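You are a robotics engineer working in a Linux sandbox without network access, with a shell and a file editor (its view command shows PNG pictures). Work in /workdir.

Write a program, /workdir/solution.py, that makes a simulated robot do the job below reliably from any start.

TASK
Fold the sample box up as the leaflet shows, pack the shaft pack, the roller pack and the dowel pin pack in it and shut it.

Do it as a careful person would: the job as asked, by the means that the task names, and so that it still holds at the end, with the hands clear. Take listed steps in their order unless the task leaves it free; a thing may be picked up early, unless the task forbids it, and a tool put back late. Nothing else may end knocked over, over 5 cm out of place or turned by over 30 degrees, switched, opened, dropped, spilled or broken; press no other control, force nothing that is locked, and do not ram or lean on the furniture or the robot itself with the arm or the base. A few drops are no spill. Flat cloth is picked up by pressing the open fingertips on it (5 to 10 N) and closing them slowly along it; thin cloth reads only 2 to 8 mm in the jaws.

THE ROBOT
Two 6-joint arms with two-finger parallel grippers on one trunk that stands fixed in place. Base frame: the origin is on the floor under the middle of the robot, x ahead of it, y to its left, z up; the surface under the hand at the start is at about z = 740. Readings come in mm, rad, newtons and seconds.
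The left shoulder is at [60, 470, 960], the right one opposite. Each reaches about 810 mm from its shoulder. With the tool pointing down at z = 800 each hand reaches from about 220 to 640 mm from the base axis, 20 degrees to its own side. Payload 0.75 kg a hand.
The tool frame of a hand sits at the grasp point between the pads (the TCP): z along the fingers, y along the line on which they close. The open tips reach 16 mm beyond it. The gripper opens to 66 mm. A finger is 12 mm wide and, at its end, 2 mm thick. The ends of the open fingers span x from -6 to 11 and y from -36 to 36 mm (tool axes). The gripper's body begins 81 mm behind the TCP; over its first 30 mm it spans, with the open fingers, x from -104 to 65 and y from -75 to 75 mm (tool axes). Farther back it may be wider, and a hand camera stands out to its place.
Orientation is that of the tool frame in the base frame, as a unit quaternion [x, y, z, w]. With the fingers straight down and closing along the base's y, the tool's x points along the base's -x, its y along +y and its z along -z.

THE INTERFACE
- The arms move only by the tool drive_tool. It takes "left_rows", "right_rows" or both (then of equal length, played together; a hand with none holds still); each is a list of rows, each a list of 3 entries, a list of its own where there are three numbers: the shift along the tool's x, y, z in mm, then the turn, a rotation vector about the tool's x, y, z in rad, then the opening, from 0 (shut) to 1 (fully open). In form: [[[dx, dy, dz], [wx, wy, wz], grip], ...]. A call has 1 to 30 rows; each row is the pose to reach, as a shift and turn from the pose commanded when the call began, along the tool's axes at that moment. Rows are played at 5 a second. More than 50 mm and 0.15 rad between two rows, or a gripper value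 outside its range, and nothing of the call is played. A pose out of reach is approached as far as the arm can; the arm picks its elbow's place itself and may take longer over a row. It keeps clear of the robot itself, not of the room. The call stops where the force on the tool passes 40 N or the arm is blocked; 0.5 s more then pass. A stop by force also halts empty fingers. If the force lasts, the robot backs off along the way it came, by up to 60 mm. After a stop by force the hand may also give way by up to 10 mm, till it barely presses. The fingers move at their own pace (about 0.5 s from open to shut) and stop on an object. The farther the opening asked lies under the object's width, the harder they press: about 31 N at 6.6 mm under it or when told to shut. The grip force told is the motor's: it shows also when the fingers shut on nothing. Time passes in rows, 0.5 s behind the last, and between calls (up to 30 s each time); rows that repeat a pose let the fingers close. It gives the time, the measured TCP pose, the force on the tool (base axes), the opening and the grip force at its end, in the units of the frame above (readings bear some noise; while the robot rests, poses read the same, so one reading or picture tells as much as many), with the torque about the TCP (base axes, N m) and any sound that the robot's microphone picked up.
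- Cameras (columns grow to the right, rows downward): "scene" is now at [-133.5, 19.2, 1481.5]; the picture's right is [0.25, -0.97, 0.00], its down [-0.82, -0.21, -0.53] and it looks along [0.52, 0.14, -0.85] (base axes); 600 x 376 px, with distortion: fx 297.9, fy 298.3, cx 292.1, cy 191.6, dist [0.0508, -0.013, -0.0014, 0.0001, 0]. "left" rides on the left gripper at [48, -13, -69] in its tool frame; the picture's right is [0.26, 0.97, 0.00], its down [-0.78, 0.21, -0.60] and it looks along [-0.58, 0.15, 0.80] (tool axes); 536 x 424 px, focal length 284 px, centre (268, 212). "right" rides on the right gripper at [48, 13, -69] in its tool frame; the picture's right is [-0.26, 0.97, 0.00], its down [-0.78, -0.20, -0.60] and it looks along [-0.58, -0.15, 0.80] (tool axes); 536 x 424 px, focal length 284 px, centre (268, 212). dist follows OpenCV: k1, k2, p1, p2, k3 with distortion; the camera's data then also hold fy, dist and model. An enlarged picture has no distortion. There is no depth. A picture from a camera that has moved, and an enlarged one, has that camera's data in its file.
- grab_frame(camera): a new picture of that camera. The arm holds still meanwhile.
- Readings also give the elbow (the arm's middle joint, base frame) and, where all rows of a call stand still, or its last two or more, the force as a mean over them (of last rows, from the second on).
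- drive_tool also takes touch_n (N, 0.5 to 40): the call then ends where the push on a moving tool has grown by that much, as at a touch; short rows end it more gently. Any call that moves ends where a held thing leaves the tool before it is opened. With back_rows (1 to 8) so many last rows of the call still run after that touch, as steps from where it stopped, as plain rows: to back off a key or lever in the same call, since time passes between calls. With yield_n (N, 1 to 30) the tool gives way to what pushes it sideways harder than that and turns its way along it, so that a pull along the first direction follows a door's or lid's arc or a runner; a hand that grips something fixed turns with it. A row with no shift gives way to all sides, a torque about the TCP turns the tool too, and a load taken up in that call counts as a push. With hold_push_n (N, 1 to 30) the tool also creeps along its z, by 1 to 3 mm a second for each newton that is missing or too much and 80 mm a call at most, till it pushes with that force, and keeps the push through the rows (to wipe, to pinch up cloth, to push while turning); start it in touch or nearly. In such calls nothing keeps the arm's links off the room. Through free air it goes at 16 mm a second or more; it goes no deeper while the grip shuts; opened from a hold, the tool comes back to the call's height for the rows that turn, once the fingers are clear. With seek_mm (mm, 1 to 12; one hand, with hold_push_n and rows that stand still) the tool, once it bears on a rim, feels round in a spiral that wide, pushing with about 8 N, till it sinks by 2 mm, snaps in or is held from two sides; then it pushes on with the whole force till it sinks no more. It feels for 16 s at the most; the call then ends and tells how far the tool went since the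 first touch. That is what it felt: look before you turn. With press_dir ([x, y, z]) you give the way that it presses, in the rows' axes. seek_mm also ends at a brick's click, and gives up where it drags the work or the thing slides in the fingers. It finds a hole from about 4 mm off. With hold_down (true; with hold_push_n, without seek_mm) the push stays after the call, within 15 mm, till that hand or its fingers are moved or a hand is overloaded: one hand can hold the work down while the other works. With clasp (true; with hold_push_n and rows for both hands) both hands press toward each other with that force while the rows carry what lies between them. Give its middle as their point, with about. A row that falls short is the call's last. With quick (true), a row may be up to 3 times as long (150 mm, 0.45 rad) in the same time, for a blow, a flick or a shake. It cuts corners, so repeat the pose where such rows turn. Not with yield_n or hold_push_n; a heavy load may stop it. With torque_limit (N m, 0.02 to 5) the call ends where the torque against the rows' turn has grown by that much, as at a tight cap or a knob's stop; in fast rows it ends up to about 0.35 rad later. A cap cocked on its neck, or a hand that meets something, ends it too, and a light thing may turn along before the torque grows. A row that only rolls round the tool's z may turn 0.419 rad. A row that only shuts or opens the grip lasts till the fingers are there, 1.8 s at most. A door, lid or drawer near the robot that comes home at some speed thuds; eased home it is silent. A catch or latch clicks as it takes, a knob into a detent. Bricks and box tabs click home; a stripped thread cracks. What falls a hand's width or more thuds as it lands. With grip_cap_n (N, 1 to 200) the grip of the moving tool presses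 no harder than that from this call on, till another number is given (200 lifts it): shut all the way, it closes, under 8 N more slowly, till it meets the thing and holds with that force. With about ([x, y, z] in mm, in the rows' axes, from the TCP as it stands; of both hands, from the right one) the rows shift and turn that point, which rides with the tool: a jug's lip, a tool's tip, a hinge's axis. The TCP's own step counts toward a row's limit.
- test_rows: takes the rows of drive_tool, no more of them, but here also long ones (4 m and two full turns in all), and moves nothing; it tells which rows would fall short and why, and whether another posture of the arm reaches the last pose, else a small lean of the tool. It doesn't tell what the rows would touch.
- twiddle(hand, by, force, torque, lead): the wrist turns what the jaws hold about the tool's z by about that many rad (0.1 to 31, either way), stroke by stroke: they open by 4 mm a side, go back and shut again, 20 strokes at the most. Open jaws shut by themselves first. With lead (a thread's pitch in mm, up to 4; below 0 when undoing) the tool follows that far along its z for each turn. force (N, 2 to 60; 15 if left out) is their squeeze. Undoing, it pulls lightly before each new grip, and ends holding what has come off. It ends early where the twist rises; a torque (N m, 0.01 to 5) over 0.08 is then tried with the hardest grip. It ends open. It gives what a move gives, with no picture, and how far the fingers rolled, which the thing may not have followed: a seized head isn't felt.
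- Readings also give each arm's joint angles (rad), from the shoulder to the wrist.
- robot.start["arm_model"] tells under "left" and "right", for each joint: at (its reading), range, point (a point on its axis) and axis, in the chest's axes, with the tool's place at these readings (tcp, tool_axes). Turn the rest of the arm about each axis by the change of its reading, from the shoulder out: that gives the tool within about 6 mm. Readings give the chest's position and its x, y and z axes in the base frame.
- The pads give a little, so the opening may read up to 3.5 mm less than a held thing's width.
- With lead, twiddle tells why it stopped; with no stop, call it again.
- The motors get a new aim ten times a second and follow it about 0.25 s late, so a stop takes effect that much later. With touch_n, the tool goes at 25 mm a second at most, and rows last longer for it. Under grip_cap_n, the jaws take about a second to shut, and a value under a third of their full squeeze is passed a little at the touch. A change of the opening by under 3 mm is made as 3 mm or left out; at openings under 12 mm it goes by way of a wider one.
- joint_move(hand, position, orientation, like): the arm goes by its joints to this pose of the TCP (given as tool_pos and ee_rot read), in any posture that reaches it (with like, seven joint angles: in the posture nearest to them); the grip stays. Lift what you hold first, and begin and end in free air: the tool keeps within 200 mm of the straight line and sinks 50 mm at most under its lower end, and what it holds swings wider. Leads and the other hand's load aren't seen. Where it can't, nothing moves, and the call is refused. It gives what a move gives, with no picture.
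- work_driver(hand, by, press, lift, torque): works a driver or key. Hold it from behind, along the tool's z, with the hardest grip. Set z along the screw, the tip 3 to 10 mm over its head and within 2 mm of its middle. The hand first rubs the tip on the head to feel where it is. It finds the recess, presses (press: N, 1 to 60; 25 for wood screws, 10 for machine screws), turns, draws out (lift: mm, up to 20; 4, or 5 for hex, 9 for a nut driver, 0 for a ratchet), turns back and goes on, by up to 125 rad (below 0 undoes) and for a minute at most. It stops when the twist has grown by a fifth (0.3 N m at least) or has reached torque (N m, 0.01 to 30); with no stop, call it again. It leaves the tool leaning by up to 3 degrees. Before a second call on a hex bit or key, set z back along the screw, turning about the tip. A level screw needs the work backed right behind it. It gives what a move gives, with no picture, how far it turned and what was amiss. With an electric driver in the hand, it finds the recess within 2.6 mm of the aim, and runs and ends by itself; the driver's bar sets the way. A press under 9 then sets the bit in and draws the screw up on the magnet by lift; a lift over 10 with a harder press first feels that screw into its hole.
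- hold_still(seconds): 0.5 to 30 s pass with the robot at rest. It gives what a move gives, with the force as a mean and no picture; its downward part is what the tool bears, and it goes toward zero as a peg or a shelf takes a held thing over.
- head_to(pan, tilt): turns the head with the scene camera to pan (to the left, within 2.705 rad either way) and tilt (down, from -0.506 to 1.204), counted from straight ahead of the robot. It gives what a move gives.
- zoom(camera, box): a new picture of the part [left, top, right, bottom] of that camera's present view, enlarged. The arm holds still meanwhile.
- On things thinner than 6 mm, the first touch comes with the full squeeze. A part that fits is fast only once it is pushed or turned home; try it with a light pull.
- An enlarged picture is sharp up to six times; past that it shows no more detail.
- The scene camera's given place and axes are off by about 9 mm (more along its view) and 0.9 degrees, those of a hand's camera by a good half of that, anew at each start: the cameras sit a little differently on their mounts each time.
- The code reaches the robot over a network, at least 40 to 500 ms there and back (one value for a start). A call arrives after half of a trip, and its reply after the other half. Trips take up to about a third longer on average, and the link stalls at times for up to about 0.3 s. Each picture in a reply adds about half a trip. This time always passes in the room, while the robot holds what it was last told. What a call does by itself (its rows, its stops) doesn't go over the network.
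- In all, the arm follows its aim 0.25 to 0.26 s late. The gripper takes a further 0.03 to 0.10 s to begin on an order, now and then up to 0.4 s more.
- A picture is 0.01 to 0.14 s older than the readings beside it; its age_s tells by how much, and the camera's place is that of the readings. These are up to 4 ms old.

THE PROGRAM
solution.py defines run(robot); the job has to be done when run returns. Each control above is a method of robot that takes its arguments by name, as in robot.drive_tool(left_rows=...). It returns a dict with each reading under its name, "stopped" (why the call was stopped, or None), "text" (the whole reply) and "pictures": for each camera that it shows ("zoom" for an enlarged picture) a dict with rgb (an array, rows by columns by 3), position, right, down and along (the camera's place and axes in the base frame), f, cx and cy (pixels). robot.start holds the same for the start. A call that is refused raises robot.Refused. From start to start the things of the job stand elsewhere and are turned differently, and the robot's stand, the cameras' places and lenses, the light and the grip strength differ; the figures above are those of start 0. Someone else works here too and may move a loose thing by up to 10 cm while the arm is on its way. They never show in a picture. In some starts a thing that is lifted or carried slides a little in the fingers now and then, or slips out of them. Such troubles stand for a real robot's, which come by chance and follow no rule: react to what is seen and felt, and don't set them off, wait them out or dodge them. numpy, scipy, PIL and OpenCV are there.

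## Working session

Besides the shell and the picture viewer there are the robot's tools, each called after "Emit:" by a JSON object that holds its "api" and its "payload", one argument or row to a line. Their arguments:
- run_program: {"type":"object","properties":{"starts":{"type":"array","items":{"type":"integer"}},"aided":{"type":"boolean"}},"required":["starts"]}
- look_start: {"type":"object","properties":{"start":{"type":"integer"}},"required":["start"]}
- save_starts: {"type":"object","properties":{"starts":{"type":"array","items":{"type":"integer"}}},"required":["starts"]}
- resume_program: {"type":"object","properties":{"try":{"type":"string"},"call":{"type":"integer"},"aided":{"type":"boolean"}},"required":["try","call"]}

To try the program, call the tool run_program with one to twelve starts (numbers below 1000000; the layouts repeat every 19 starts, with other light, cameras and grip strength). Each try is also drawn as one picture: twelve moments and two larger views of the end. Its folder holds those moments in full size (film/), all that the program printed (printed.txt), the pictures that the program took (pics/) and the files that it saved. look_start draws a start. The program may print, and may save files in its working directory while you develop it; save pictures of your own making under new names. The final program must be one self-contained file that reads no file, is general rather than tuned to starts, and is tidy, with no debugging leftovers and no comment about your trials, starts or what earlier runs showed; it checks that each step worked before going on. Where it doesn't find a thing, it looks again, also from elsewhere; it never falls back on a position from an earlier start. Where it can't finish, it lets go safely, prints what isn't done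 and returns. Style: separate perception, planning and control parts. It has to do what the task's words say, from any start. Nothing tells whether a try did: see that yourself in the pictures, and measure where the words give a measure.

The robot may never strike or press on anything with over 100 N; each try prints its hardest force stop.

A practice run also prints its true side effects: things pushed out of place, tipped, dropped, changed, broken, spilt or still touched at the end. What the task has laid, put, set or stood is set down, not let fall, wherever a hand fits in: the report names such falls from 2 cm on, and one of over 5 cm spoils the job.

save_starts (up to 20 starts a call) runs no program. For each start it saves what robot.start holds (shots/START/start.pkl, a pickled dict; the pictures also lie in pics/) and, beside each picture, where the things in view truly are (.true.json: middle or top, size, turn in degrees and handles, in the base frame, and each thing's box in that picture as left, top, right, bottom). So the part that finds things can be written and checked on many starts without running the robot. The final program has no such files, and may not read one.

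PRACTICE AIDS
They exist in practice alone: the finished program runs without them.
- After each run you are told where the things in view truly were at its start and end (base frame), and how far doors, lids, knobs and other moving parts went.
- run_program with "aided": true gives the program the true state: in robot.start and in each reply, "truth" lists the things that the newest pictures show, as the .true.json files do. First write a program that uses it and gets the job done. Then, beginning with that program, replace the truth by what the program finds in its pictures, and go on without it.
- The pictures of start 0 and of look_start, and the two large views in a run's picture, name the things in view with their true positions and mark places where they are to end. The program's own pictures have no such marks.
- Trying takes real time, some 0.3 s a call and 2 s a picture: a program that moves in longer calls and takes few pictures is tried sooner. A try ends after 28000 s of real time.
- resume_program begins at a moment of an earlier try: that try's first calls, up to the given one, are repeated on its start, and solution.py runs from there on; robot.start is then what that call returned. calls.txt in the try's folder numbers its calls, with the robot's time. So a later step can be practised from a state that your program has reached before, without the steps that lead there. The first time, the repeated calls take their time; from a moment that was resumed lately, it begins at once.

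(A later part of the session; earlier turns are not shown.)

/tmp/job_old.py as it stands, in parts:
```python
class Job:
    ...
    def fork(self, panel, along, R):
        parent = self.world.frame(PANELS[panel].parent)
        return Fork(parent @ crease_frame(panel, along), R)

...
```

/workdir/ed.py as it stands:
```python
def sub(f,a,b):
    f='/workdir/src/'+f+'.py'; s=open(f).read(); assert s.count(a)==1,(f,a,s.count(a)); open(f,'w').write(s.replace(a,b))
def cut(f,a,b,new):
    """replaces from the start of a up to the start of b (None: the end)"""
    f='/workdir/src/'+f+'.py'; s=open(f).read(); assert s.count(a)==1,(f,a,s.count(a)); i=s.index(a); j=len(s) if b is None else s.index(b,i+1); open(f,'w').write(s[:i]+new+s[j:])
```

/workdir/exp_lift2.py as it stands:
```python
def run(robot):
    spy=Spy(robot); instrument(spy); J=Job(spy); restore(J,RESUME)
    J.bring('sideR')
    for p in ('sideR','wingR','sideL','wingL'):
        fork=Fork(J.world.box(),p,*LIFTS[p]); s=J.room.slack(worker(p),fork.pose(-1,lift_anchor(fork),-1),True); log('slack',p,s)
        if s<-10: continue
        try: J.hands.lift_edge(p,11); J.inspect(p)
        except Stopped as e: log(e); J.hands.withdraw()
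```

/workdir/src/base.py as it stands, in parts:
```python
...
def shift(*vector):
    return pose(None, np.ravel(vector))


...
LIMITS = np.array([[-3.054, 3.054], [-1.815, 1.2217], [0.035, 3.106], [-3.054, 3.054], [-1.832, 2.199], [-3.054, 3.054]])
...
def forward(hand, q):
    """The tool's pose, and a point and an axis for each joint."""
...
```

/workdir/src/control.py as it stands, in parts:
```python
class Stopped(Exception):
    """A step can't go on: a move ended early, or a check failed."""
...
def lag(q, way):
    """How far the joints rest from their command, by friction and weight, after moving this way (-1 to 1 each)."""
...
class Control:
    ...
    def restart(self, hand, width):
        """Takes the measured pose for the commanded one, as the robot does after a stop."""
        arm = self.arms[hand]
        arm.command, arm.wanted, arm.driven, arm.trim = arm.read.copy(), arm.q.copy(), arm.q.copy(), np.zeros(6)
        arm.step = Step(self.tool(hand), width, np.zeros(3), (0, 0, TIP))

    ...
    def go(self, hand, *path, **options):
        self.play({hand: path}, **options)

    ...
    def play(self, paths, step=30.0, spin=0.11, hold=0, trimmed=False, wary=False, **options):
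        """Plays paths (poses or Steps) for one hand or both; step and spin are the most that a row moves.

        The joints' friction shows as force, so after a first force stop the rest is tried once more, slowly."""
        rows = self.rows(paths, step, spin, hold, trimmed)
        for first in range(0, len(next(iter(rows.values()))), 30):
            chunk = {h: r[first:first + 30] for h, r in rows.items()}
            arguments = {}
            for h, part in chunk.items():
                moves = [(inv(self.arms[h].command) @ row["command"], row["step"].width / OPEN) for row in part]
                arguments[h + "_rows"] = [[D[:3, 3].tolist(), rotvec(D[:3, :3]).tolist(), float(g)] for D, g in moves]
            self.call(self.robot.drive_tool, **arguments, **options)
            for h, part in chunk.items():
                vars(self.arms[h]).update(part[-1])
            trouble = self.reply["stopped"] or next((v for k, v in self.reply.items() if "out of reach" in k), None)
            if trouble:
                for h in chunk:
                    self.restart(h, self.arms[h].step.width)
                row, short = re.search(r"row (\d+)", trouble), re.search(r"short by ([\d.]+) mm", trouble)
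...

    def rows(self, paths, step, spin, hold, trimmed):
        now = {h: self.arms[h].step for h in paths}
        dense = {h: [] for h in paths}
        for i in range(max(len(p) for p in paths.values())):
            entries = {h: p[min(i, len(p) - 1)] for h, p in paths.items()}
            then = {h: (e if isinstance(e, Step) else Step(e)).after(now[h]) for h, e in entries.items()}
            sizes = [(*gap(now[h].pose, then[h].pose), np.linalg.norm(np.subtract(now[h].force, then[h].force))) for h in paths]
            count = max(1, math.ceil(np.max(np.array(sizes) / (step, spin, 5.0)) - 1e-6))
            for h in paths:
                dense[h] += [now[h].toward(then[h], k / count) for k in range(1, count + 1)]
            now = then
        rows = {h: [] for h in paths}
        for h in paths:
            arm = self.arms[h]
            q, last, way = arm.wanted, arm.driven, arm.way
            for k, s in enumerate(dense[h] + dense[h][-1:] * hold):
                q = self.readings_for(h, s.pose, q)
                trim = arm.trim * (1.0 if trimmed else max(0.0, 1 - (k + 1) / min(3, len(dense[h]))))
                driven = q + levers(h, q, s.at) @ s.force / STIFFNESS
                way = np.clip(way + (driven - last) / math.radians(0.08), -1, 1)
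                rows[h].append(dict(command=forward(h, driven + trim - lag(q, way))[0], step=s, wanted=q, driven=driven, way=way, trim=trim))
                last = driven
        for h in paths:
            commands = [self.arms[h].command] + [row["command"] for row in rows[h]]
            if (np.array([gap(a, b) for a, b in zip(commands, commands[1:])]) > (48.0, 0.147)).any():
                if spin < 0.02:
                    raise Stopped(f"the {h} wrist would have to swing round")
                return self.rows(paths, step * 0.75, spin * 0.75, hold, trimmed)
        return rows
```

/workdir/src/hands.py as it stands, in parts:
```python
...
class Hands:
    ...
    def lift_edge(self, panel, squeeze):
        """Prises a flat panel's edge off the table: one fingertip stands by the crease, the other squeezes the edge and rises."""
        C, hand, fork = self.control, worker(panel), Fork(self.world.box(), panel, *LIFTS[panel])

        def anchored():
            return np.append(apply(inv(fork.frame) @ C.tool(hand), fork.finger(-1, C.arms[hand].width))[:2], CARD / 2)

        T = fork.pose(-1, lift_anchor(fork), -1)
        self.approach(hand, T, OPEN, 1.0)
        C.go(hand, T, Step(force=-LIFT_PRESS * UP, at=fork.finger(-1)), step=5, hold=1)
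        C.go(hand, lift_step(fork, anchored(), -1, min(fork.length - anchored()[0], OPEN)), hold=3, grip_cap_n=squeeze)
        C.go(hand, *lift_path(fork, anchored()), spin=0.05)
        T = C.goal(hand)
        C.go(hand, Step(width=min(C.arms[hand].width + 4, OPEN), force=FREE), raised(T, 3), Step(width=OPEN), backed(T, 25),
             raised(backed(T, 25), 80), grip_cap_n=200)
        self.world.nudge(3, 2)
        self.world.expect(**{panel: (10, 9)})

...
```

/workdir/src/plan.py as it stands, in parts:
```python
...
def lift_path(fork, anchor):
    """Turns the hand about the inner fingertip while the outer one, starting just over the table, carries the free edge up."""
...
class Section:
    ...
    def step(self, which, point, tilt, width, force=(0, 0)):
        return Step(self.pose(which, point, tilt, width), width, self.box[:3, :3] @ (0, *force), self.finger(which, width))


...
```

```bash
cd /workdir && cat t19.py; python3 t19.py 052_start3
```

```text
import re,glob,sys
import numpy as np
CR={'sideR':(0,1,96.5,53),'sideL':(0,-1,96.5,53),'inner':(1,-1,141.5,50.5),'flap':(1,1,287.5,45),'wingR':(0,1,92.3,44.7),'wingL':(0,-1,92.3,44.7)}
def vec(l,k): return np.array(re.search(' '+k+r'=\[([^\]]*)\]',l)[1].split(),float)
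for f in sorted(sum((glob.glob(f'runs/{r}/log.txt') for r in sys.argv[1:]),[])):
    L=open(f).read().split('\n'); print(f)
    for i,l in enumerate(L):
        m=re.match(r'> lift_edge (\w+) (\d+)',l)
        if m:
            j=i+1
            while j<len(L) and not re.match(r'  #\d+ t=',L[j]): j+=1
            r=re.search(m[1]+r'=(-?\d+)(~\d+)?(/-?\d+)?',L[j]) if j<len(L) else None
            rows=[x for x in L[i+1:j] if 'lift_edge' in x][-4:-1]; k,s,c,ln=CR[m[1]]; o=''
            for x,t in zip(rows,(0,0,36)):
                w=float(x.split('w=')[1]); p=s*vec(x,'tip')[k]-c; h=w/2*np.cos(np.radians(t)); F=vec(x,'f')
                o+=f" |{p-h:5.1f} {p+h-ln:5.1f} z{vec(x,'tip')[2]-w/2*np.sin(np.radians(t)):4.1f} f{s*F[k]:3.0f}{-F[2]:3.0f}"
            print(f"{m[1]:5} {m[2]}:{(r[3] or ' '+r[1])[1:] if r else 0:>2}",o,w)
runs/052_start3/log.txt
sideR 11: 6  | -9.5   3.5 z 2.2 f -2 23 |-11.9  -4.1 z 1.8 f -6 22 |-13.7 -30.9 z 3.1 f  4 27 44.3
wingR 11:16  |-245.8 -226.3 z 2.9 f  1 27 |-242.9 -239.4 z 2.6 f  9 28 |-230.8 -251.7 z 3.4 f  4 13 29.5
sideL 11: 0  | -7.1   4.0 z 2.9 f -1 27 |  5.9   1.1 z 2.6 f -9 28 | 18.2 -11.0 z 3.4 f -4 13 29.5
wingL 11:18  |-13.7   7.5 z 2.8 f  1 21 |-11.4   1.5 z 2.5 f -1 17 | -3.5 -11.0 z 4.0 f -7 15 46.1
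```

```bash
cd /workdir && cat ed.py && python3 - <<'E'
from ed import *
sub('src/hands.py','''        C.go(hand, *lift_path(fork, anchored()), spin=0.05)
''','''        fork.frame = fork.frame @ shift(np.clip(anchored()[0] + C.arms[hand].width - fork.length, -6, 6), 0, 0)
        C.go(hand, *lift_path(fork, anchored()), spin=0.09)
''')
E
./mk exp_lift2.py 49 park_packs 3
```

```text
def sub(f,a,b):
    f='/workdir/src/'+f+'.py'; s=open(f).read(); assert s.count(a)==1,(f,a,s.count(a)); open(f,'w').write(s.replace(a,b))
def cut(f,a,b,new):
    """replaces from the start of a up to the start of b (None: the end)"""
    f='/workdir/src/'+f+'.py'; s=open(f).read(); assert s.count(a)==1,(f,a,s.count(a)); i=s.index(a); j=len(s) if b is None else s.index(b,i+1); open(f,'w').write(s[:i]+new+s[j:])
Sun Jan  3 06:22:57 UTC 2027
resume runs/049_start3 call 87Traceback (most recent call last):
  File "<stdin>", line 2, in <module>
  File "/workdir/ed.py", line 2, in sub
    f='/workdir/src/'+f+'.py'; s=open(f).read(); assert s.count(a)==1,(f,a,s.count(a)); open(f,'w').write(s.replace(a,b))
                                 ~~~~^^^
FileNotFoundError: [Errno 2] No such file or directory: '/workdir/src/src/hands.py.py'
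```

Emit:
{"api": "resume_program", "payload": {
  "try": "049_start3",
  "call": 87,
  "aided": true
}}

```text
start 3: the program ran to its end; ended at 218 s after 53 calls; force stops 0; side effects: none; picture: runs/053_start3/film.png
truly, at the start (base frame, mm): sample box middle [385.0, 99.0, 741.0], turned -24.0 degrees; shaft pack middle [461.0, -165.0, 752.0], turned -92.0 degrees; sample box inside top [385.0, 101.0, 743.0], turned -24.0 degrees; roller pack middle [276.0, -150.0, 754.0], turned -6.0 degrees; dowel pin pack middle [228.0, -235.0, 750.0], turned -16.0 degrees; sample box left side middle [272.0, 149.0, 741.0], turned to 0.0 degrees (shut 90.0, open 0.0); sample box front wall middle [341.0, 0.0, 741.0], turned to -0.0 degrees (shut 90.0, open 0.0); sample box left front ear middle [229.0, 51.0, 741.0], turned to -0.0 degrees (shut 90.0, open 0.0); sample box back wall middle [429.0, 198.0, 741.0], turned to -0.0 degrees (shut 90.0, open 0.0); sample box left back ear middle [316.0, 248.0, 741.0], turned to 0.0 degrees (shut 90.0, open 0.0); sample box wall top middle [328.0, -27.0, 741.0], turned to -0.0 degrees (shut 90.0, open 0.0); sample box inner wall middle [317.0, -54.0, 741.0], turned to -0.0 degrees (shut 90.0, open 0.0); sample box right side middle [497.0, 49.0, 741.0], turned to 0.0 degrees (shut 90.0, open 0.0); sample box right front ear middle [453.0, -49.0, 741.0], turned to -0.0 degrees (shut 90.0, open 0.0); sample box right back ear middle [541.0, 148.0, 741.0], turned to 0.0 degrees (shut 90.0, open 0.0); sample box lid middle [471.0, 292.0, 741.0], turned to 0.0 degrees (shut 90.0, open 0.0)
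truly, at the end (base frame, mm): sample box middle [390.0, 180.0, 742.0], turned -8.0 degrees; shaft pack middle [485.0, -267.0, 752.0], turned -180.0 degrees; sample box inside top [390.0, 182.0, 743.0], turned -8.0 degrees; roller pack middle [358.0, -302.0, 754.0], turned 91.0 degrees; dowel pin pack middle [280.0, -282.0, 750.0], turned 1.0 degrees; sample box left lid wing middle [308.0, 407.0, 748.0], turned to 17.6 degrees (shut 90.0, open 0.0); sample box lid middle [418.0, 389.0, 741.0], turned to 0.0 degrees (shut 90.0, open 0.0); sample box lid flap middle [432.0, 487.0, 742.0], turned to 0.1 degrees (shut 90.0, open 0.0); sample box left back ear middle [283.0, 303.0, 742.0], turned to 0.4 degrees (shut 90.0, open 0.0); sample box back wall middle [405.0, 287.0, 742.0], turned to -0.0 degrees (shut 90.0, open 0.0); sample box right lid wing middle [529.0, 378.0, 748.0], turned to 17.1 degrees (shut 90.0, open 0.0); sample box left side middle [268.0, 196.0, 742.0], turned to 0.0 degrees (shut 90.0, open 0.0); sample box right back ear middle [525.0, 270.0, 748.0], turned to 0.0 degrees (shut 90.0, open 0.0); sample box right side middle [511.0, 163.0, 748.0], turned to 14.9 degrees (shut 90.0, open 0.0); sample box left front ear middle [254.0, 90.0, 742.0], turned to 0.0 degrees (shut 90.0, open 0.0); sample box front wall middle [376.0, 73.0, 742.0], turned to 0.0 degrees (shut 90.0, open 0.0)
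truly, parts that move: sample box left side turns from 90 (shut) to 0 (open) degrees: 0 at the start, 0 to 0 on the way, 0 at the end; sample box front wall turns from 90 (shut) to 0 (open) degrees: -0 at the start, -0 to 0.2 on the way, 0 at the end; sample box left front ear turns from 90 (shut) to 0 (open) degrees: -0 at the start, -0 to -0 on the way, 0 at the end; sample box back wall turns from 90 (shut) to 0 (open) degrees: -0 at the start, -0.1 to 0.1 on the way, -0 at the end; sample box left back ear turns from 90 (shut) to 0 (open) degrees: 0 at the start, 0 to 0.4 on the way, 0.4 at the end; sample box wall top turns from 90 (shut) to 0 (open) degrees: -0 at the start, -0.1 to -0 on the way, -0.1 at the end; sample box inner wall turns from 90 (shut) to 0 (open) degrees: -0 at the start, -0 to 0.1 on the way, 0.1 at the end; sample box right side turns from 90 (shut) to 0 (open) degrees: 0 at the start, 0 to 14.9 on the way, 14.9 at the end
```

```bash
cd /workdir && python3 t19.py 053_start3; python3 - <<'E'
from ed import *
sub('hands','''        C.go(hand, *lift_path(fork, anchored()), spin=0.05)
''','''        fork.frame = fork.frame @ shift(np.clip(anchored()[0] + C.arms[hand].width - fork.length, -6, 6), 0, 0)
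        C.go(hand, *lift_path(fork, anchored()), spin=0.09)
''')
E
./mk exp_lift2.py 49 park_packs 3; grep -n "lift_edge" runs/053_start3/log.txt | cut -c1-170
```

```text
runs/053_start3/log.txt
sideR 11:14  | -9.5   3.4 z 2.1 f -3 23 |-11.6  -3.0 z 2.1 f -5 23 |-12.0 -29.2 z 3.3 f -4 23 44.3
wingR 11:17  |-245.9 -226.5 z 2.8 f  0 26 |-242.7 -239.2 z 2.3 f 10 30 |-230.3 -250.0 z 3.1 f  2 10 31.0
sideL 11: 0  | -7.0   4.1 z 2.8 f -0 26 |  5.7   0.9 z 2.3 f-10 30 | 16.5 -11.5 z 3.1 f -2 10 31.0
wingL 11:18  |-13.0   8.2 z 2.6 f  1 23 |-10.9   1.2 z 2.4 f -0 16 | -3.6 -10.7 z 3.6 f -7 16 46.4
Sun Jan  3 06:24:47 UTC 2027
resume runs/049_start3 call 87
14:> lift_edge sideR 11 #96 t=134
15:   .98 lift_edge:1669 l tip=[118.6  35.3  14.1] d=[-1.4  0.3 -0.3] f=[-2.7  0.9  3.9] w=65.9
16:   .99 lift_edge:1669 l tip=[116.4  35.9  11.1] d=[-3.6  0.9 -3.3] f=[ 3.  -1.  -1.8] w=65.9
17:   .100 lift_edge:1669 l tip=[119.9  34.8  10.9] d=[-0.1 -0.2 -3.5] f=[ 2.9 -1.  -1.8] w=65.9
18:   .101 lift_edge:1670 l tip=[119.9  34.8   2.1] d=[-0.1 -0.2 -0.3] f=[ -2.7   0.9 -23.2] w=65.9
19:   .102 lift_edge:1671 l tip=[115.7  35.1   2.1] d=[-2.5  0.3 -0.4] f=[ -5.4   0.2 -23.4] w=61.6
20:   .103 lift_edge:1672 l tip=[102.4  36.   16.3] d=[-7.3  1.  -5.8] f=[ -3.7  -0.1 -22.9] w=44.3
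21:   .104 lift_edge:1674 l tip=[ 94.6  34.9 121.5] d=[-0.4 -0.1 -0.9] f=[-0.4  0.   0.3] w=65.9
24:> lift_edge wingR 11 #106 t=154
25:   .108 lift_edge:1669 l tip=[109.3 229.9  15.4] d=[-1.   0.9  0.3] f=[-0.9 -0.3  2. ] w=65.9
26:   .109 lift_edge:1669 l tip=[108.4 226.4  13.8] d=[-1.9 -2.7 -1.2] f=[-1.9  0.2  3.5] w=65.9
27:   .110 lift_edge:1669 l tip=[108.7 230.1  13. ] d=[-1.6  1.1 -2.1] f=[1.1 0.  1.4] w=65.9
28:   .111 lift_edge:1669 l tip=[110.6 229.4  14.4] d=[ 0.3  0.4 -0.7] f=[0.5 0.1 1.4] w=65.9
29:   .112 lift_edge:1670 l tip=[110.4 229.4   2.7] d=[ 0.1  0.4 -0.3] f=[ -3.   -0.2 -21.5] w=65.5
30:   .113 lift_edge:1671 l tip=[106.1 228.9   2.6] d=[-1.2 -0.7 -0.5] f=[ -6.4   0.  -23.4] w=57.2
32:   .114 lift_edge:1672 l tip=[ 95.6 230.   17.1] d=[-3.8  0.9 -3.8] f=[  8.4  -0.  -16.2] w=47.5
34:   .115 lift_edge:1674 l tip=[ 92.8 230.1  16.3] d=[0. 0. 0.] f=[  0.5  -0.2 -12.5] w=47.2
44:> lift_edge sideL 11 #124 t=184
45:   .126 lift_edge:1669 l tip=[-119.7   35.7   16.4] d=[0.3 0.7 2. ] f=[-0.4 -0.  -1.5] w=65.9
46:   .127 lift_edge:1670 l tip=[-121.6   36.4    2.8] d=[-1.6  1.4  0.4] f=[  0.2  -0.4 -25.8] w=64.1
47:   .128 lift_edge:1671 l tip=[-126.3   36.     2.3] d=[-6.8 -0.6 -0.2] f=[  9.8  -1.4 -30. ] w=48.2
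48:   .129 lift_edge:1672 l tip=[-125.5   37.    12.2] d=[-4.1  1.  -5.9] f=[ 2.4  1.7 -9.5] w=31.0
49:   .130 lift_edge:1674 l tip=[-110.2   37.9  117.4] d=[-3.6  1.9 -0.9] f=[ 2.2 -1.2  2.2] w=65.9
53:> lift_edge wingL 11 #132 t=201
54:   .134 lift_edge:1669 l tip=[-110.1  229.7   17.4] d=[0.2 0.6 2.3] f=[ 1.  -0.3 -5.2] w=65.9
55:   .135 lift_edge:1670 l tip=[-112.3  229.7    2.6] d=[-2.   0.6 -0.4] f=[ -0.8  -0.5 -22.8] w=65.9
56:   .136 lift_edge:1671 l tip=[-109.8  230.     2.4] d=[-1.5  0.  -0.7] f=[  0.4   0.2 -15.5] w=56.9
57:   .137 lift_edge:1672 l tip=[-107.5  230.6   17.2] d=[-5.4  0.6 -2.8] f=[  6.8  -0.3 -15.8] w=46.4
58:   .138 lift_edge:1674 l tip=[-91.8 232.7 118.9] d=[-4.3  0.1 -1.3] f=[2.5 0.  5.3] w=65.9
```

```bash
cd /workdir && sed -n '1,13p;30,52p' runs/053_start3/log.txt | cut -c1-260; python3 t19.py 050_start3 051_start3
```

```text
  stand [403.8 166.3 -11.1] ['sideR', 'sideL', 'back ears'] 16
> drag [403.8 166.3 740.  168.9   0. ] #87 t=118
   .90 drag:1638 l tip=[ -0.1 188.8  19.7] d=[-0.1 -1.2  1.7] f=[ 1.6  0.2 -3.3] w=65.9
   .90 drag:1638 r tip=[  -0.9 -141.1   21.2] d=[-0.9 -1.1  1. ] f=[ 0.1 -0.7  0.1] w=65.9
   .91 drag:1638 l tip=[ -1.7 189.3   2.8] d=[-1.7 -0.7 -0.2] f=[-1.9  0.3 -1.5] w=65.9
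   .91 drag:1638 r tip=[  -1.6 -143.2    6.4] d=[-1.6 -3.2  1.2] f=[ 0.7  5.7 -9.6] w=65.9
   .92 drag:1644 l tip=[ -6.7 201.6   2.6] d=[-1.3  1.7 -0.4] f=[-1.   0.6 -3.6] w=65.9
   .92 drag:1644 r tip=[   6.4 -131.4    6.9] d=[ 1.3 -1.5  1.7] f=[ 0.9  2.2 -6.2] w=65.5
   .93 drag:1648 l tip=[ -9.4 201.5 104.4] d=[-2.7 -0.1 -0.6] f=[ 1.  -0.1  1. ] w=65.9
   .93 drag:1648 r tip=[   8.  -132.8  106.4] d=[ 1.6 -1.4 -0.8] f=[-0.3 -0.2  0.9] w=65.9
  #95 t=134 bring:1973 scene s=0.94 n=299 z=1 [411.1 169.7 -12.3] err=[ 0.1 -6.3 -0.3] 
  #96 t=134 bring:1974 right s=0.86 n=143 z=0 [411.1 169.5 -12.3] err=[ 0.1 -6.5 -0.3] 
slack sideR 10.321611044365682
   .113 lift_edge:1671 l tip=[106.1 228.9   2.6] d=[-1.2 -0.7 -0.5] f=[ -6.4   0.  -23.4] w=57.2
   EXTRA 114 [('left hand out of reach, approached as far as the arm can', 'row 17 (row 17: joint 6 at its end (1 is at the shoulder); short by 7.0 mm and 0.035 rad)')]
   .114 lift_edge:1672 l tip=[ 95.6 230.   17.1] d=[-3.8  0.9 -3.8] f=[  8.4  -0.  -16.2] w=47.5
   EXTRA 115 [('left hand out of reach, approached as far as the arm can', 'row 1 (row 1: joint 6 at its end (1 is at the shoulder); short by 23.0 mm and 0.017 rad)')]
   .115 lift_edge:1674 l tip=[ 92.8 230.1  16.3] d=[0. 0. 0.] f=[  0.5  -0.2 -12.5] w=47.2
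row 1 (row 1: joint 6 at its end (1 is at the shoulder); short by 23.0 mm and 0.017 rad)
   .116 withdraw:1591 l tip=[ 54.7 237.5  26.2] d=[-21.9   5.  -25.2] f=[ 3.6 -1.3 22.8] w=59.4
   .117 withdraw:1592 l tip=[ 63.5 238.1 136.8] d=[-13.1   5.6 -23.2] f=[-1.5 -1.4 18.4] w=59.4
   .118 withdraw:1591 r tip=[ -20.4 -259.1  141.9] d=[-0.7 -0.6 -0.9] f=[-0.4 -1.3  1.9] w=65.9
   .119 withdraw:1592 r tip=[ -20.1 -259.5  160.1] d=[-0.4 -0.9  0.1] f=[0.4 0.8 0.3] w=65.9
   .120 withdraw:1591 l tip=[ 35.8 246.2 150.1] d=[-12.8   4.7 -23.1] f=[ 0.8 -1.1 18. ] w=65.9
   .122 withdraw:1596 l tip=[-219.2  348.4  243.6] d=[-0.4 -0.9 -0.4] f=[-0.6 -0.3  1.6] w=65.9
   .124 withdraw:1596 r tip=[  13.5 -746.5  243.8] d=[-1.4 -0.5 -0.2] f=[ 2.4  0.2 -1.8] w=65.9
slack sideL 13.479344135191752
> lift_edge sideL 11 #124 t=184
   .126 lift_edge:1669 l tip=[-119.7   35.7   16.4] d=[0.3 0.7 2. ] f=[-0.4 -0.  -1.5] w=65.9
   .127 lift_edge:1670 l tip=[-121.6   36.4    2.8] d=[-1.6  1.4  0.4] f=[  0.2  -0.4 -25.8] w=64.1
   .128 lift_edge:1671 l tip=[-126.3   36.     2.3] d=[-6.8 -0.6 -0.2] f=[  9.8  -1.4 -30. ] w=48.2
   .129 lift_edge:1672 l tip=[-125.5   37.    12.2] d=[-4.1  1.  -5.9] f=[ 2.4  1.7 -9.5] w=31.0
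   .130 lift_edge:1674 l tip=[-110.2   37.9  117.4] d=[-3.6  1.9 -0.9] f=[ 2.2 -1.2  2.2] w=65.9
  #132 t=201 run:2271 left s=0.81 n=118 z=21 [391.2 176.3  -7.7] err=[ 2.2 -4.7 -0.7] sideR=14 wingR=0/17
  MENDED {'wingR': (17.1, 2)}
slack wingL 31.511878278094997
runs/050_start3/log.txt
runs/051_start3/log.txt
sideR 11: 4  | -9.4   3.5 z 2.2 f -3 22 |-11.8  -4.2 z 1.9 f -5 22 |-13.7 -31.1 z 3.2 f  1 25 43.9
sideL 11:16  | -8.2   4.8 z 1.9 f  1 23 | -7.1   1.5 z 2.0 f -3 21 | -0.5 -11.3 z 3.8 f -5 22 52.2
inner 11: 0  |-480.8 -465.4 z 1.9 f  1 23 |-477.5 -465.4 z 1.7 f  6 24 |-457.3 -465.2 z 4.3 f  5 26 52.6
flap  11:21  |-14.1   6.8 z 1.9 f -1 23 |-14.1   3.5 z 1.7 f -6 24 |-14.3 -16.7 z 4.3 f -5 26 52.6
wingR 11:17  |-14.5   6.7 z 3.0 f -3 23 |-15.9  -1.2 z 3.3 f -6 24 |-16.8 -30.3 z 3.4 f-377-158 38.5
wingL 11:20  |-14.7   6.5 z 2.7 f  3 22 |-13.4   1.7 z 2.8 f -1 18 |-11.8 -13.9 z 4.2 f -3 17 52.6
```

```bash
cd /workdir && grep -n "^11[3-6]\b" runs/053_start3/calls.txt | cut -c1-300; tail -3 runs/053_start3/calls.txt | cut -c1-200; grep -rh "out of reach" runs/*/log.txt | cut -c1-330 | sort | uniq | head -30
```

```text
113:113 163.7 s drive_tool
114:114 167.9 s drive_tool
115:115 169.3 s drive_tool
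116:116 171.4 s drive_tool
138 215.9 s drive_tool
139 217.7 s joint_move
140 217.8 s grab_frame
   EXTRA 114 [('left hand out of reach, approached as far as the arm can', 'row 17 (row 17: joint 6 at its end (1 is at the shoulder); short by 7.0 mm and 0.035 rad)')]
   EXTRA 115 [('left hand out of reach, approached as far as the arm can', 'row 1 (row 1: joint 6 at its end (1 is at the shoulder); short by 23.0 mm and 0.017 rad)')]
   EXTRA 115 [('left hand out of reach, approached as far as the arm can', 'row 17 (row 17: joint 6 at its end (1 is at the shoulder); short by 5.0 mm and 0.035 rad)')]
   EXTRA 116 [('left hand out of reach, approached as far as the arm can', 'row 1 (row 1: joint 6 at its end (1 is at the shoulder); short by 20.0 mm and 0.017 rad)')]
   EXTRA 132 [('left hand out of reach, approached as far as the arm can', "row 2 (row 2: the arm would meet the robot's body; short by 4.0 mm and 0.0 rad)")]
   EXTRA 379 [('right hand out of reach, approached as far as the arm can', 'row 1 (row 1: joint 2 at its end (1 is at the shoulder); short by 4.0 mm and 0.0 rad)')]
   EXTRA 383 [('left hand out of reach, approached as far as the arm can', 'row 6 (row 6: the arm would meet the other arm; short by 6.0 mm and 0.0 rad)')]
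   EXTRA 384 [('left hand out of reach, approached as far as the arm can', 'row 1 (row 1: the arm would meet the other arm; short by 38.0 mm and 0.035 rad)')]
   EXTRA 385 [('left hand out of reach, approached as far as the arm can', 'row 1 (row 1: the arm would meet the other arm; short by 27.0 mm and 0.052 rad)')]
   EXTRA 45 [('left hand out of reach, approached as far as the arm can', "row 6 (row 6: the arm would meet the robot's body; short by 6.0 mm and 0.017 rad)")]
   EXTRA 72 [('left hand out of reach, approached as far as the arm can', "row 2 (row 2: the arm would meet the robot's body; short by 7.0 mm and 0.0 rad)")]
   EXTRA 75 [('left hand out of reach, approached as far as the arm can', "row 3 (row 3: the arm would meet the robot's body; short by 21.0 mm and 0.0 rad)")]
   EXTRA [('right hand out of reach, approached as far as the arm can', 'row 1 (row 1: joint 6 at its end (1 is at the shoulder); short by 4.0 mm and 0.035 rad)')]
   EXTRA [('right hand out of reach, approached as far as the arm can', 'row 2 (row 2: joint 2 at its end (1 is at the shoulder); short by 5.0 mm and 0.0 rad)'), ('stops so far', '1, the hardest at 40 N')]
   EXTRA [('right hand out of reach, approached as far as the arm can', 'row 2 (row 2: joint 2 at its end (1 is at the shoulder); short by 5.0 mm and 0.0 rad)')]
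   EXTRA [('right hand out of reach, approached as far as the arm can', 'row 2 (row 2: joint 2 at its end (1 is at the shoulder); short by 6.0 mm and 0.0 rad)')]
   EXTRA [('right hand out of reach, approached as far as the arm can', 'row 4 (row 4: joint 2 at its end (1 is at the shoulder); short by 6.0 mm and 0.0 rad)'), ('stops so far', '1, the hardest at 40 N')]
   EXTRA [('right hand out of reach, approached as far as the arm can', 'row 7 (row 7: joint 6 at its end (1 is at the shoulder); short by 2.0 mm and 0.14 rad)')]
   EXTRA [('right hand out of reach, approached as far as the arm can', 'row 7 (row 7: joint 6 at its end (1 is at the shoulder); short by 2.0 mm and 0.157 rad)')]
  out of reach right  0 [ 0.70189033  0.57738411  1.68420212  1.91701745  0.92639651 -3.09956322]
  out of reach right a110 0 None
  out of reach right a90 0 None
  out of reach right u-85 z48 0 None
  out of reach right u-96 z50 0 None
SHORT [('right hand out of reach, approached as far as the arm can', 'row 1 (row 1: joint 6 at its end (1 is at the shoulder); short by 4.0 mm and 0.035 rad)')]
SHORT [('right hand out of reach, approached as far as the arm can', 'row 2 (row 2: joint 2 at its end (1 is at the shoulder); short by 5.0 mm and 0.0 rad)')]
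SHORT [('right hand out of reach, approached as far as the arm can', 'row 2 (row 2: joint 2 at its end (1 is at the shoulder); short by 6.0 mm and 0.0 rad)')]
SHORT [('right hand out of reach, approached as far as the arm can', 'row 4 (row 4: joint 2 at its end (1 is at the shoulder); short by 6.0 mm and 0.0 rad)')]
SHORT [('right hand out of reach, approached as far as the arm can', 'row 7 (row 7: joint 6 at its end (1 is at the shoulder); short by 2.0 mm and 0.14 rad)')]
SHORT [('right hand out of reach, approached as far as the arm can', 'row 7 (row 7: joint 6 at its end (1 is at the shoulder); short by 2.0 mm and 0.157 rad)')]
```

```bash
cd /workdir && python3 - <<'E'
from ed import *
cut('control','''            for h, part in chunk.items():
                vars(self.arms[h]).update(part[-1])
''','''    def rows(self''','''            trouble = self.reply["stopped"] or next((v for k, v in self.reply.items() if "out of reach" in k), "")
            row, short = re.search(r"row (\\d+)", trouble), re.search(r"short by ([\\d.]+) mm", trouble)
            played = int(row.group(1)) if row else 30
            for h, part in chunk.items():
                vars(self.arms[h]).update(part[:played or 1][-1])
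                if self.reply["stopped"]:
                    self.restart(h, self.arms[h].step.width)
            if trouble:
                strained = "passed its limit" in trouble and not wary
                harmless = ("left the tool" in trouble and not self.carrying) or (short and float(short.group(1)) < 8)
                if row is None or not (strained or harmless):
                    raise Stopped(trouble)
                rest = {h: [row["step"] for row in r[first + played - strained:]] for h, r in rows.items()}
                if rest[h]:
                    return self.play(rest, min(step, 6.0) if strained else step, spin, wary=wary or strained, **options)
                for h, r in rows.items():
                    self.arms[h].step = r[-1]["step"]
                return

''')
sub('control','''                rows[h].append(dict(command=forward(h, driven + trim - lag(q, way))[0], step=s, wanted=q, driven=driven, way=way, trim=trim))
''','''                command = forward(h, np.clip(driven + trim - lag(q, way), LIMITS[:, 0] + 0.01, LIMITS[:, 1] - 0.01))[0]
                rows[h].append(dict(command=command, step=s, wanted=q, driven=driven, way=way, trim=trim))
''')
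E
./mk exp_lift2.py 49 park_packs 3; grep -rh "passed its limit\|left the tool\|blocked" runs/04*/log.txt | cut -c1-400 | head -8
```

```text
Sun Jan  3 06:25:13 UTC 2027
resume runs/049_start3 call 87
   EXTRA 371 ['stopped in row 4 (right hand): the force on the tool passed its limit at 40 N (the readings are from after the stop); the commanded pose is now the measured one']
<run_path>.Stopped: stopped in row 4 (right hand): the force on the tool passed its limit at 40 N (the readings are from after the stop); the commanded pose is now the measured one
   EXTRA 474 ['stopped in row 6 (right hand): the force on the tool passed its limit at 49 N (the readings are from after the stop); the commanded pose is now the measured one']
   EXTRA 80 ['stopped in row 7 (right hand): the force on the tool passed its limit at 40 N (the readings are from after the stop); the commanded pose is now the measured one']
   EXTRA 81 ['stopped in row 5 (right hand): the force on the tool passed its limit at 40 N (the readings are from after the stop); the commanded pose is now the measured one']
<run_path>.Stopped: stopped in row 5 (right hand): the force on the tool passed its limit at 40 N (the readings are from after the stop); the commanded pose is now the measured one
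   EXTRA 91 ['stopped in row 6 (right hand): the force on the tool passed its limit at 40 N (the readings are from after the stop); the commanded pose is now the measured one']
   EXTRA 92 ['stopped in row 8 (right hand): the force on the tool passed its limit at 40 N (the readings are from after the stop); the commanded pose is now the measured one']
```

Emit:
{"api": "resume_program", "payload": {
  "try": "049_start3",
  "call": 87,
  "aided": true
}}

```text
start 3: the program ran to its end; ended at 208 s after 51 calls; force stops 0; side effects: none; picture: runs/054_start3/film.png
truly, at the start (base frame, mm): sample box middle [385.0, 99.0, 741.0], turned -24.0 degrees; shaft pack middle [461.0, -165.0, 752.0], turned -92.0 degrees; sample box inside top [385.0, 101.0, 743.0], turned -24.0 degrees; roller pack middle [276.0, -150.0, 754.0], turned -6.0 degrees; dowel pin pack middle [228.0, -235.0, 750.0], turned -16.0 degrees; sample box left side middle [272.0, 149.0, 741.0], turned to 0.0 degrees (shut 90.0, open 0.0); sample box front wall middle [341.0, 0.0, 741.0], turned to -0.0 degrees (shut 90.0, open 0.0); sample box left front ear middle [229.0, 51.0, 741.0], turned to -0.0 degrees (shut 90.0, open 0.0); sample box back wall middle [429.0, 198.0, 741.0], turned to -0.0 degrees (shut 90.0, open 0.0); sample box left back ear middle [316.0, 248.0, 741.0], turned to 0.0 degrees (shut 90.0, open 0.0); sample box wall top middle [328.0, -27.0, 741.0], turned to -0.0 degrees (shut 90.0, open 0.0); sample box inner wall middle [317.0, -54.0, 741.0], turned to -0.0 degrees (shut 90.0, open 0.0); sample box right side middle [497.0, 49.0, 741.0], turned to 0.0 degrees (shut 90.0, open 0.0); sample box right front ear middle [453.0, -49.0, 741.0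], turned to -0.0 degrees (shut 90.0, open 0.0); sample box right back ear middle [541.0, 148.0, 741.0], turned to 0.0 degrees (shut 90.0, open 0.0); sample box lid middle [471.0, 292.0, 741.0], turned to 0.0 degrees (shut 90.0, open 0.0)
truly, at the end (base frame, mm): sample box middle [398.0, 181.0, 742.0], turned -13.0 degrees; shaft pack middle [485.0, -267.0, 752.0], turned -180.0 degrees; sample box inside top [398.0, 183.0, 743.0], turned -13.0 degrees; roller pack middle [358.0, -302.0, 754.0], turned 91.0 degrees; dowel pin pack middle [280.0, -282.0, 750.0], turned 1.0 degrees; sample box left lid wing middle [337.0, 415.0, 748.0], turned to 17.2 degrees (shut 90.0, open 0.0); sample box lid middle [445.0, 387.0, 741.0], turned to 0.0 degrees (shut 90.0, open 0.0); sample box inner wall middle [361.0, 18.0, 742.0], turned to 0.1 degrees (shut 90.0, open 0.0); sample box left back ear middle [303.0, 313.0, 749.0], turned to 0.0 degrees (shut 90.0, open 0.0); sample box lid flap middle [467.0, 483.0, 742.0], turned to 0.1 degrees (shut 90.0, open 0.0); sample box wall top middle [367.0, 46.0, 742.0], turned to -0.1 degrees (shut 90.0, open 0.0); sample box front wall middle [374.0, 75.0, 742.0], turned to 0.0 degrees (shut 90.0, open 0.0); sample box back wall middle [422.0, 286.0, 742.0], turned to -0.0 degrees (shut 90.0, open 0.0); sample box left front ear middle [255.0, 103.0, 749.0], turned to 0.0 degrees (shut 90.0, open 0.0); sample box right front ear middle [493.0, 49.0, 749.0], turned to 0.0 degrees (shut 90.0, open 0.0); sample box right lid wing middle [555.0, 365.0, 747.0], turned to 14.5 degrees (shut 90.0, open 0.0)
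truly, parts that move: sample box left side turns from 90 (shut) to 0 (open) degrees: 0 at the start, 0 to 39.8 on the way, 15.8 at the end; sample box front wall turns from 90 (shut) to 0 (open) degrees: -0 at the start, -0 to 0.1 on the way, 0 at the end; sample box left front ear turns from 90 (shut) to 0 (open) degrees: -0 at the start, -0 to -0 on the way, 0 at the end; sample box back wall turns from 90 (shut) to 0 (open) degrees: -0 at the start, -0 to 0.1 on the way, -0 at the end; sample box left back ear turns from 90 (shut) to 0 (open) degrees: 0 at the start, 0 to 0 on the way, 0 at the end; sample box wall top turns from 90 (shut) to 0 (open) degrees: -0 at the start, -0.1 to -0 on the way, -0.1 at the end; sample box inner wall turns from 90 (shut) to 0 (open) degrees: -0 at the start, -0 to 0.1 on the way, 0.1 at the end; sample box right side turns from 90 (shut) to 0 (open) degrees: 0 at the start, 0 to 15.6 on the way, 15.6 at the end
```

```bash
cd /workdir && python3 t19.py 054_start3; grep "EXTRA\|  #" runs/054_start3/log.txt | cut -c1-150; cat t21.py; cat t15.py
```

```text
runs/054_start3/log.txt
sideR 11:14  | -9.4   3.5 z 2.2 f -3 23 |-11.4  -3.2 z 1.9 f -6 22 |-13.4 -30.0 z 3.4 f -2 24 45.0
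wingR 11:15  |-14.5   6.3 z 2.5 f -3 22 |-16.6  -4.1 z 2.8 f -7 21 |-19.2 -33.3 z 2.4 f-362-139 37.8
sideL 11:16  | -8.0   4.9 z 1.6 f  2 21 | -7.1   1.5 z 1.7 f -3 21 |  2.4 -10.2 z 3.8 f -6 22 50.0
wingL 11:17  |-12.5   8.7 z 2.6 f  1 22 |-11.2  -0.1 z 2.4 f -1 17 | -4.8 -11.9 z 4.0 f -5 14 46.4
  #95 t=134 bring:1975 scene s=0.94 n=298 z=1 [411.8 170.2 -12.3] err=[-0.2 -5.8 -0.3] 
  #96 t=134 bring:1976 right s=0.86 n=138 z=0 [411.8 170.2 -12.3] err=[-0.2 -5.8 -0.3] 
  #107 t=154 run:2273 left s=0.84 n=114 z=15 [401.8 173.3 -12.3] err=[ 2.8 -6.7 -0.3] sideR=14
   EXTRA 115 [('left hand out of reach, approached as far as the arm can', 'row 12 (row 12: joint 6 at its end (1 is at the shoulder); short by 4.0 mm
  #118 t=172 run:2273 left s=0.79 n=136 z=4 [397.3 175.5 -12.4] err=[ 3.3 -6.5 -0.4] sideR=14 wingR=15~2
  #127 t=189 run:2273 left s=0.83 n=117 z=1 [397.4 176.3 -12.7] err=[ 0.4 -5.7 -0.7] sideR=15 wingR=15~2 sideL=16
  #138 t=207 run:2273 left s=0.81 n=153 z=2 [399.2 175.2 -13.6] err=[ 1.2 -5.8 -0.6] sideR=15 wingR=16 sideL=16 wingL=20/17
"""refits all dumped box pictures of the given runs; saves results to /tmp/fit_<tag>.pkl"""
import os; os.environ['OMP_NUM_THREADS']='1'
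from t15 import *
import re,multiprocessing as mp
TN=eval(re.search(r'TN=(\{.*\})',open('src/dev.py').read())[1])
def one(f):
    cam,W,t=load(f); b=t.get('sample box')
    if W.angle('front')>85: W.expect(sideL=(88.7,.05),sideR=(88.7,.05))
    fit=W.see_box(cam); tr={TN[k]:v['now'] for k,v in t.items() if k in TN}
    if 'back' in tr: tr['back']-=W.angle('base')
    return f,dict(hand=cam.hand,fit=fit and (fit['score'],fit['count'],fit['surprise']),pose=np.r_[W.x[:2],yaw_of(W.box())],ang={k:(W.angle(k),W.sigma(k),v) for k,v in tr.items() if W.sigma(k)>0.1})
if __name__=='__main__':
    fs=[f.replace('/fit','/')[:-3]+'pkl' for r in sys.argv[2:] for f in sorted(glob.glob(f'runs/{r}/d/fit*.jpg')) if int(f[-8:-4])>80]
    with mp.Pool(2) as p: R=dict(p.map(one,fs))
    pickle.dump(R,open(f'/tmp/fit_{sys.argv[1]}.pkl','wb'))
    print(len(R),'nofit',[f[9:] for f,r in R.items() if not r['fit']])
    F=np.array([r['fit'] for r in R.values() if r['fit']]); print('score/count/z pct 1,10,50,90,99\n',np.round(np.percentile(F,[1,10,50,90,99],axis=0).T,2))
    for k in CREASES:
        A=np.array([r['ang'][k] for r in R.values() if k in r['ang'] and r['fit']])
        if len(A) and 'ear' not in k: e=A[:,0]-A[:,2]; print(k,len(A),f'bias {e.mean():.1f} rms {np.sqrt((e**2).mean()):.1f} max {abs(e).max():.0f} sig {A[:,1].mean():.1f}',end=' | ')
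from geo import *
import pickle,sys,glob
exec(open('src/dev.py').read().split('def world_state')[1].split('def wrap')[0].join(['def world_state','']))
def load(f):
    d=pickle.load(open(f,'rb')); W=World(); set_world(W,d['world']); return cam_from(d['cam']),W,d['truth']
if __name__=='__main__':
  ims=[]
  for f,name in (('runs/045_start3/d/0071.pkl','roller pack'),('runs/045_start4/d/0056.pkl','dowel pin pack'),('runs/045_start4/d/0084.pkl','roller pack')):
    cam,W,t=load(f); T=W.camera(cam); p=find_pack(cam,T,name,W.floor)
    im=cam.rgb.copy(); im[pack_colour(name,cam.balanced())&(cam.blocked==0)]=(255,0,255)
    if p:
        cv2.polylines(im,[cv2.convexHull(np.round(cam.project(p.corners(),T)).astype(np.int32))],True,(0,255,0)); print(p.pose[:2,3]-t[name]['centre'][:2],p.match,p.seen)
    ims.append(cv2.resize(im[150:310,220:400],None,fx=2,fy=2,interpolation=cv2.INTER_NEAREST))
  cv2.imwrite('m.png',np.hstack(ims)[:,:,::-1])
```

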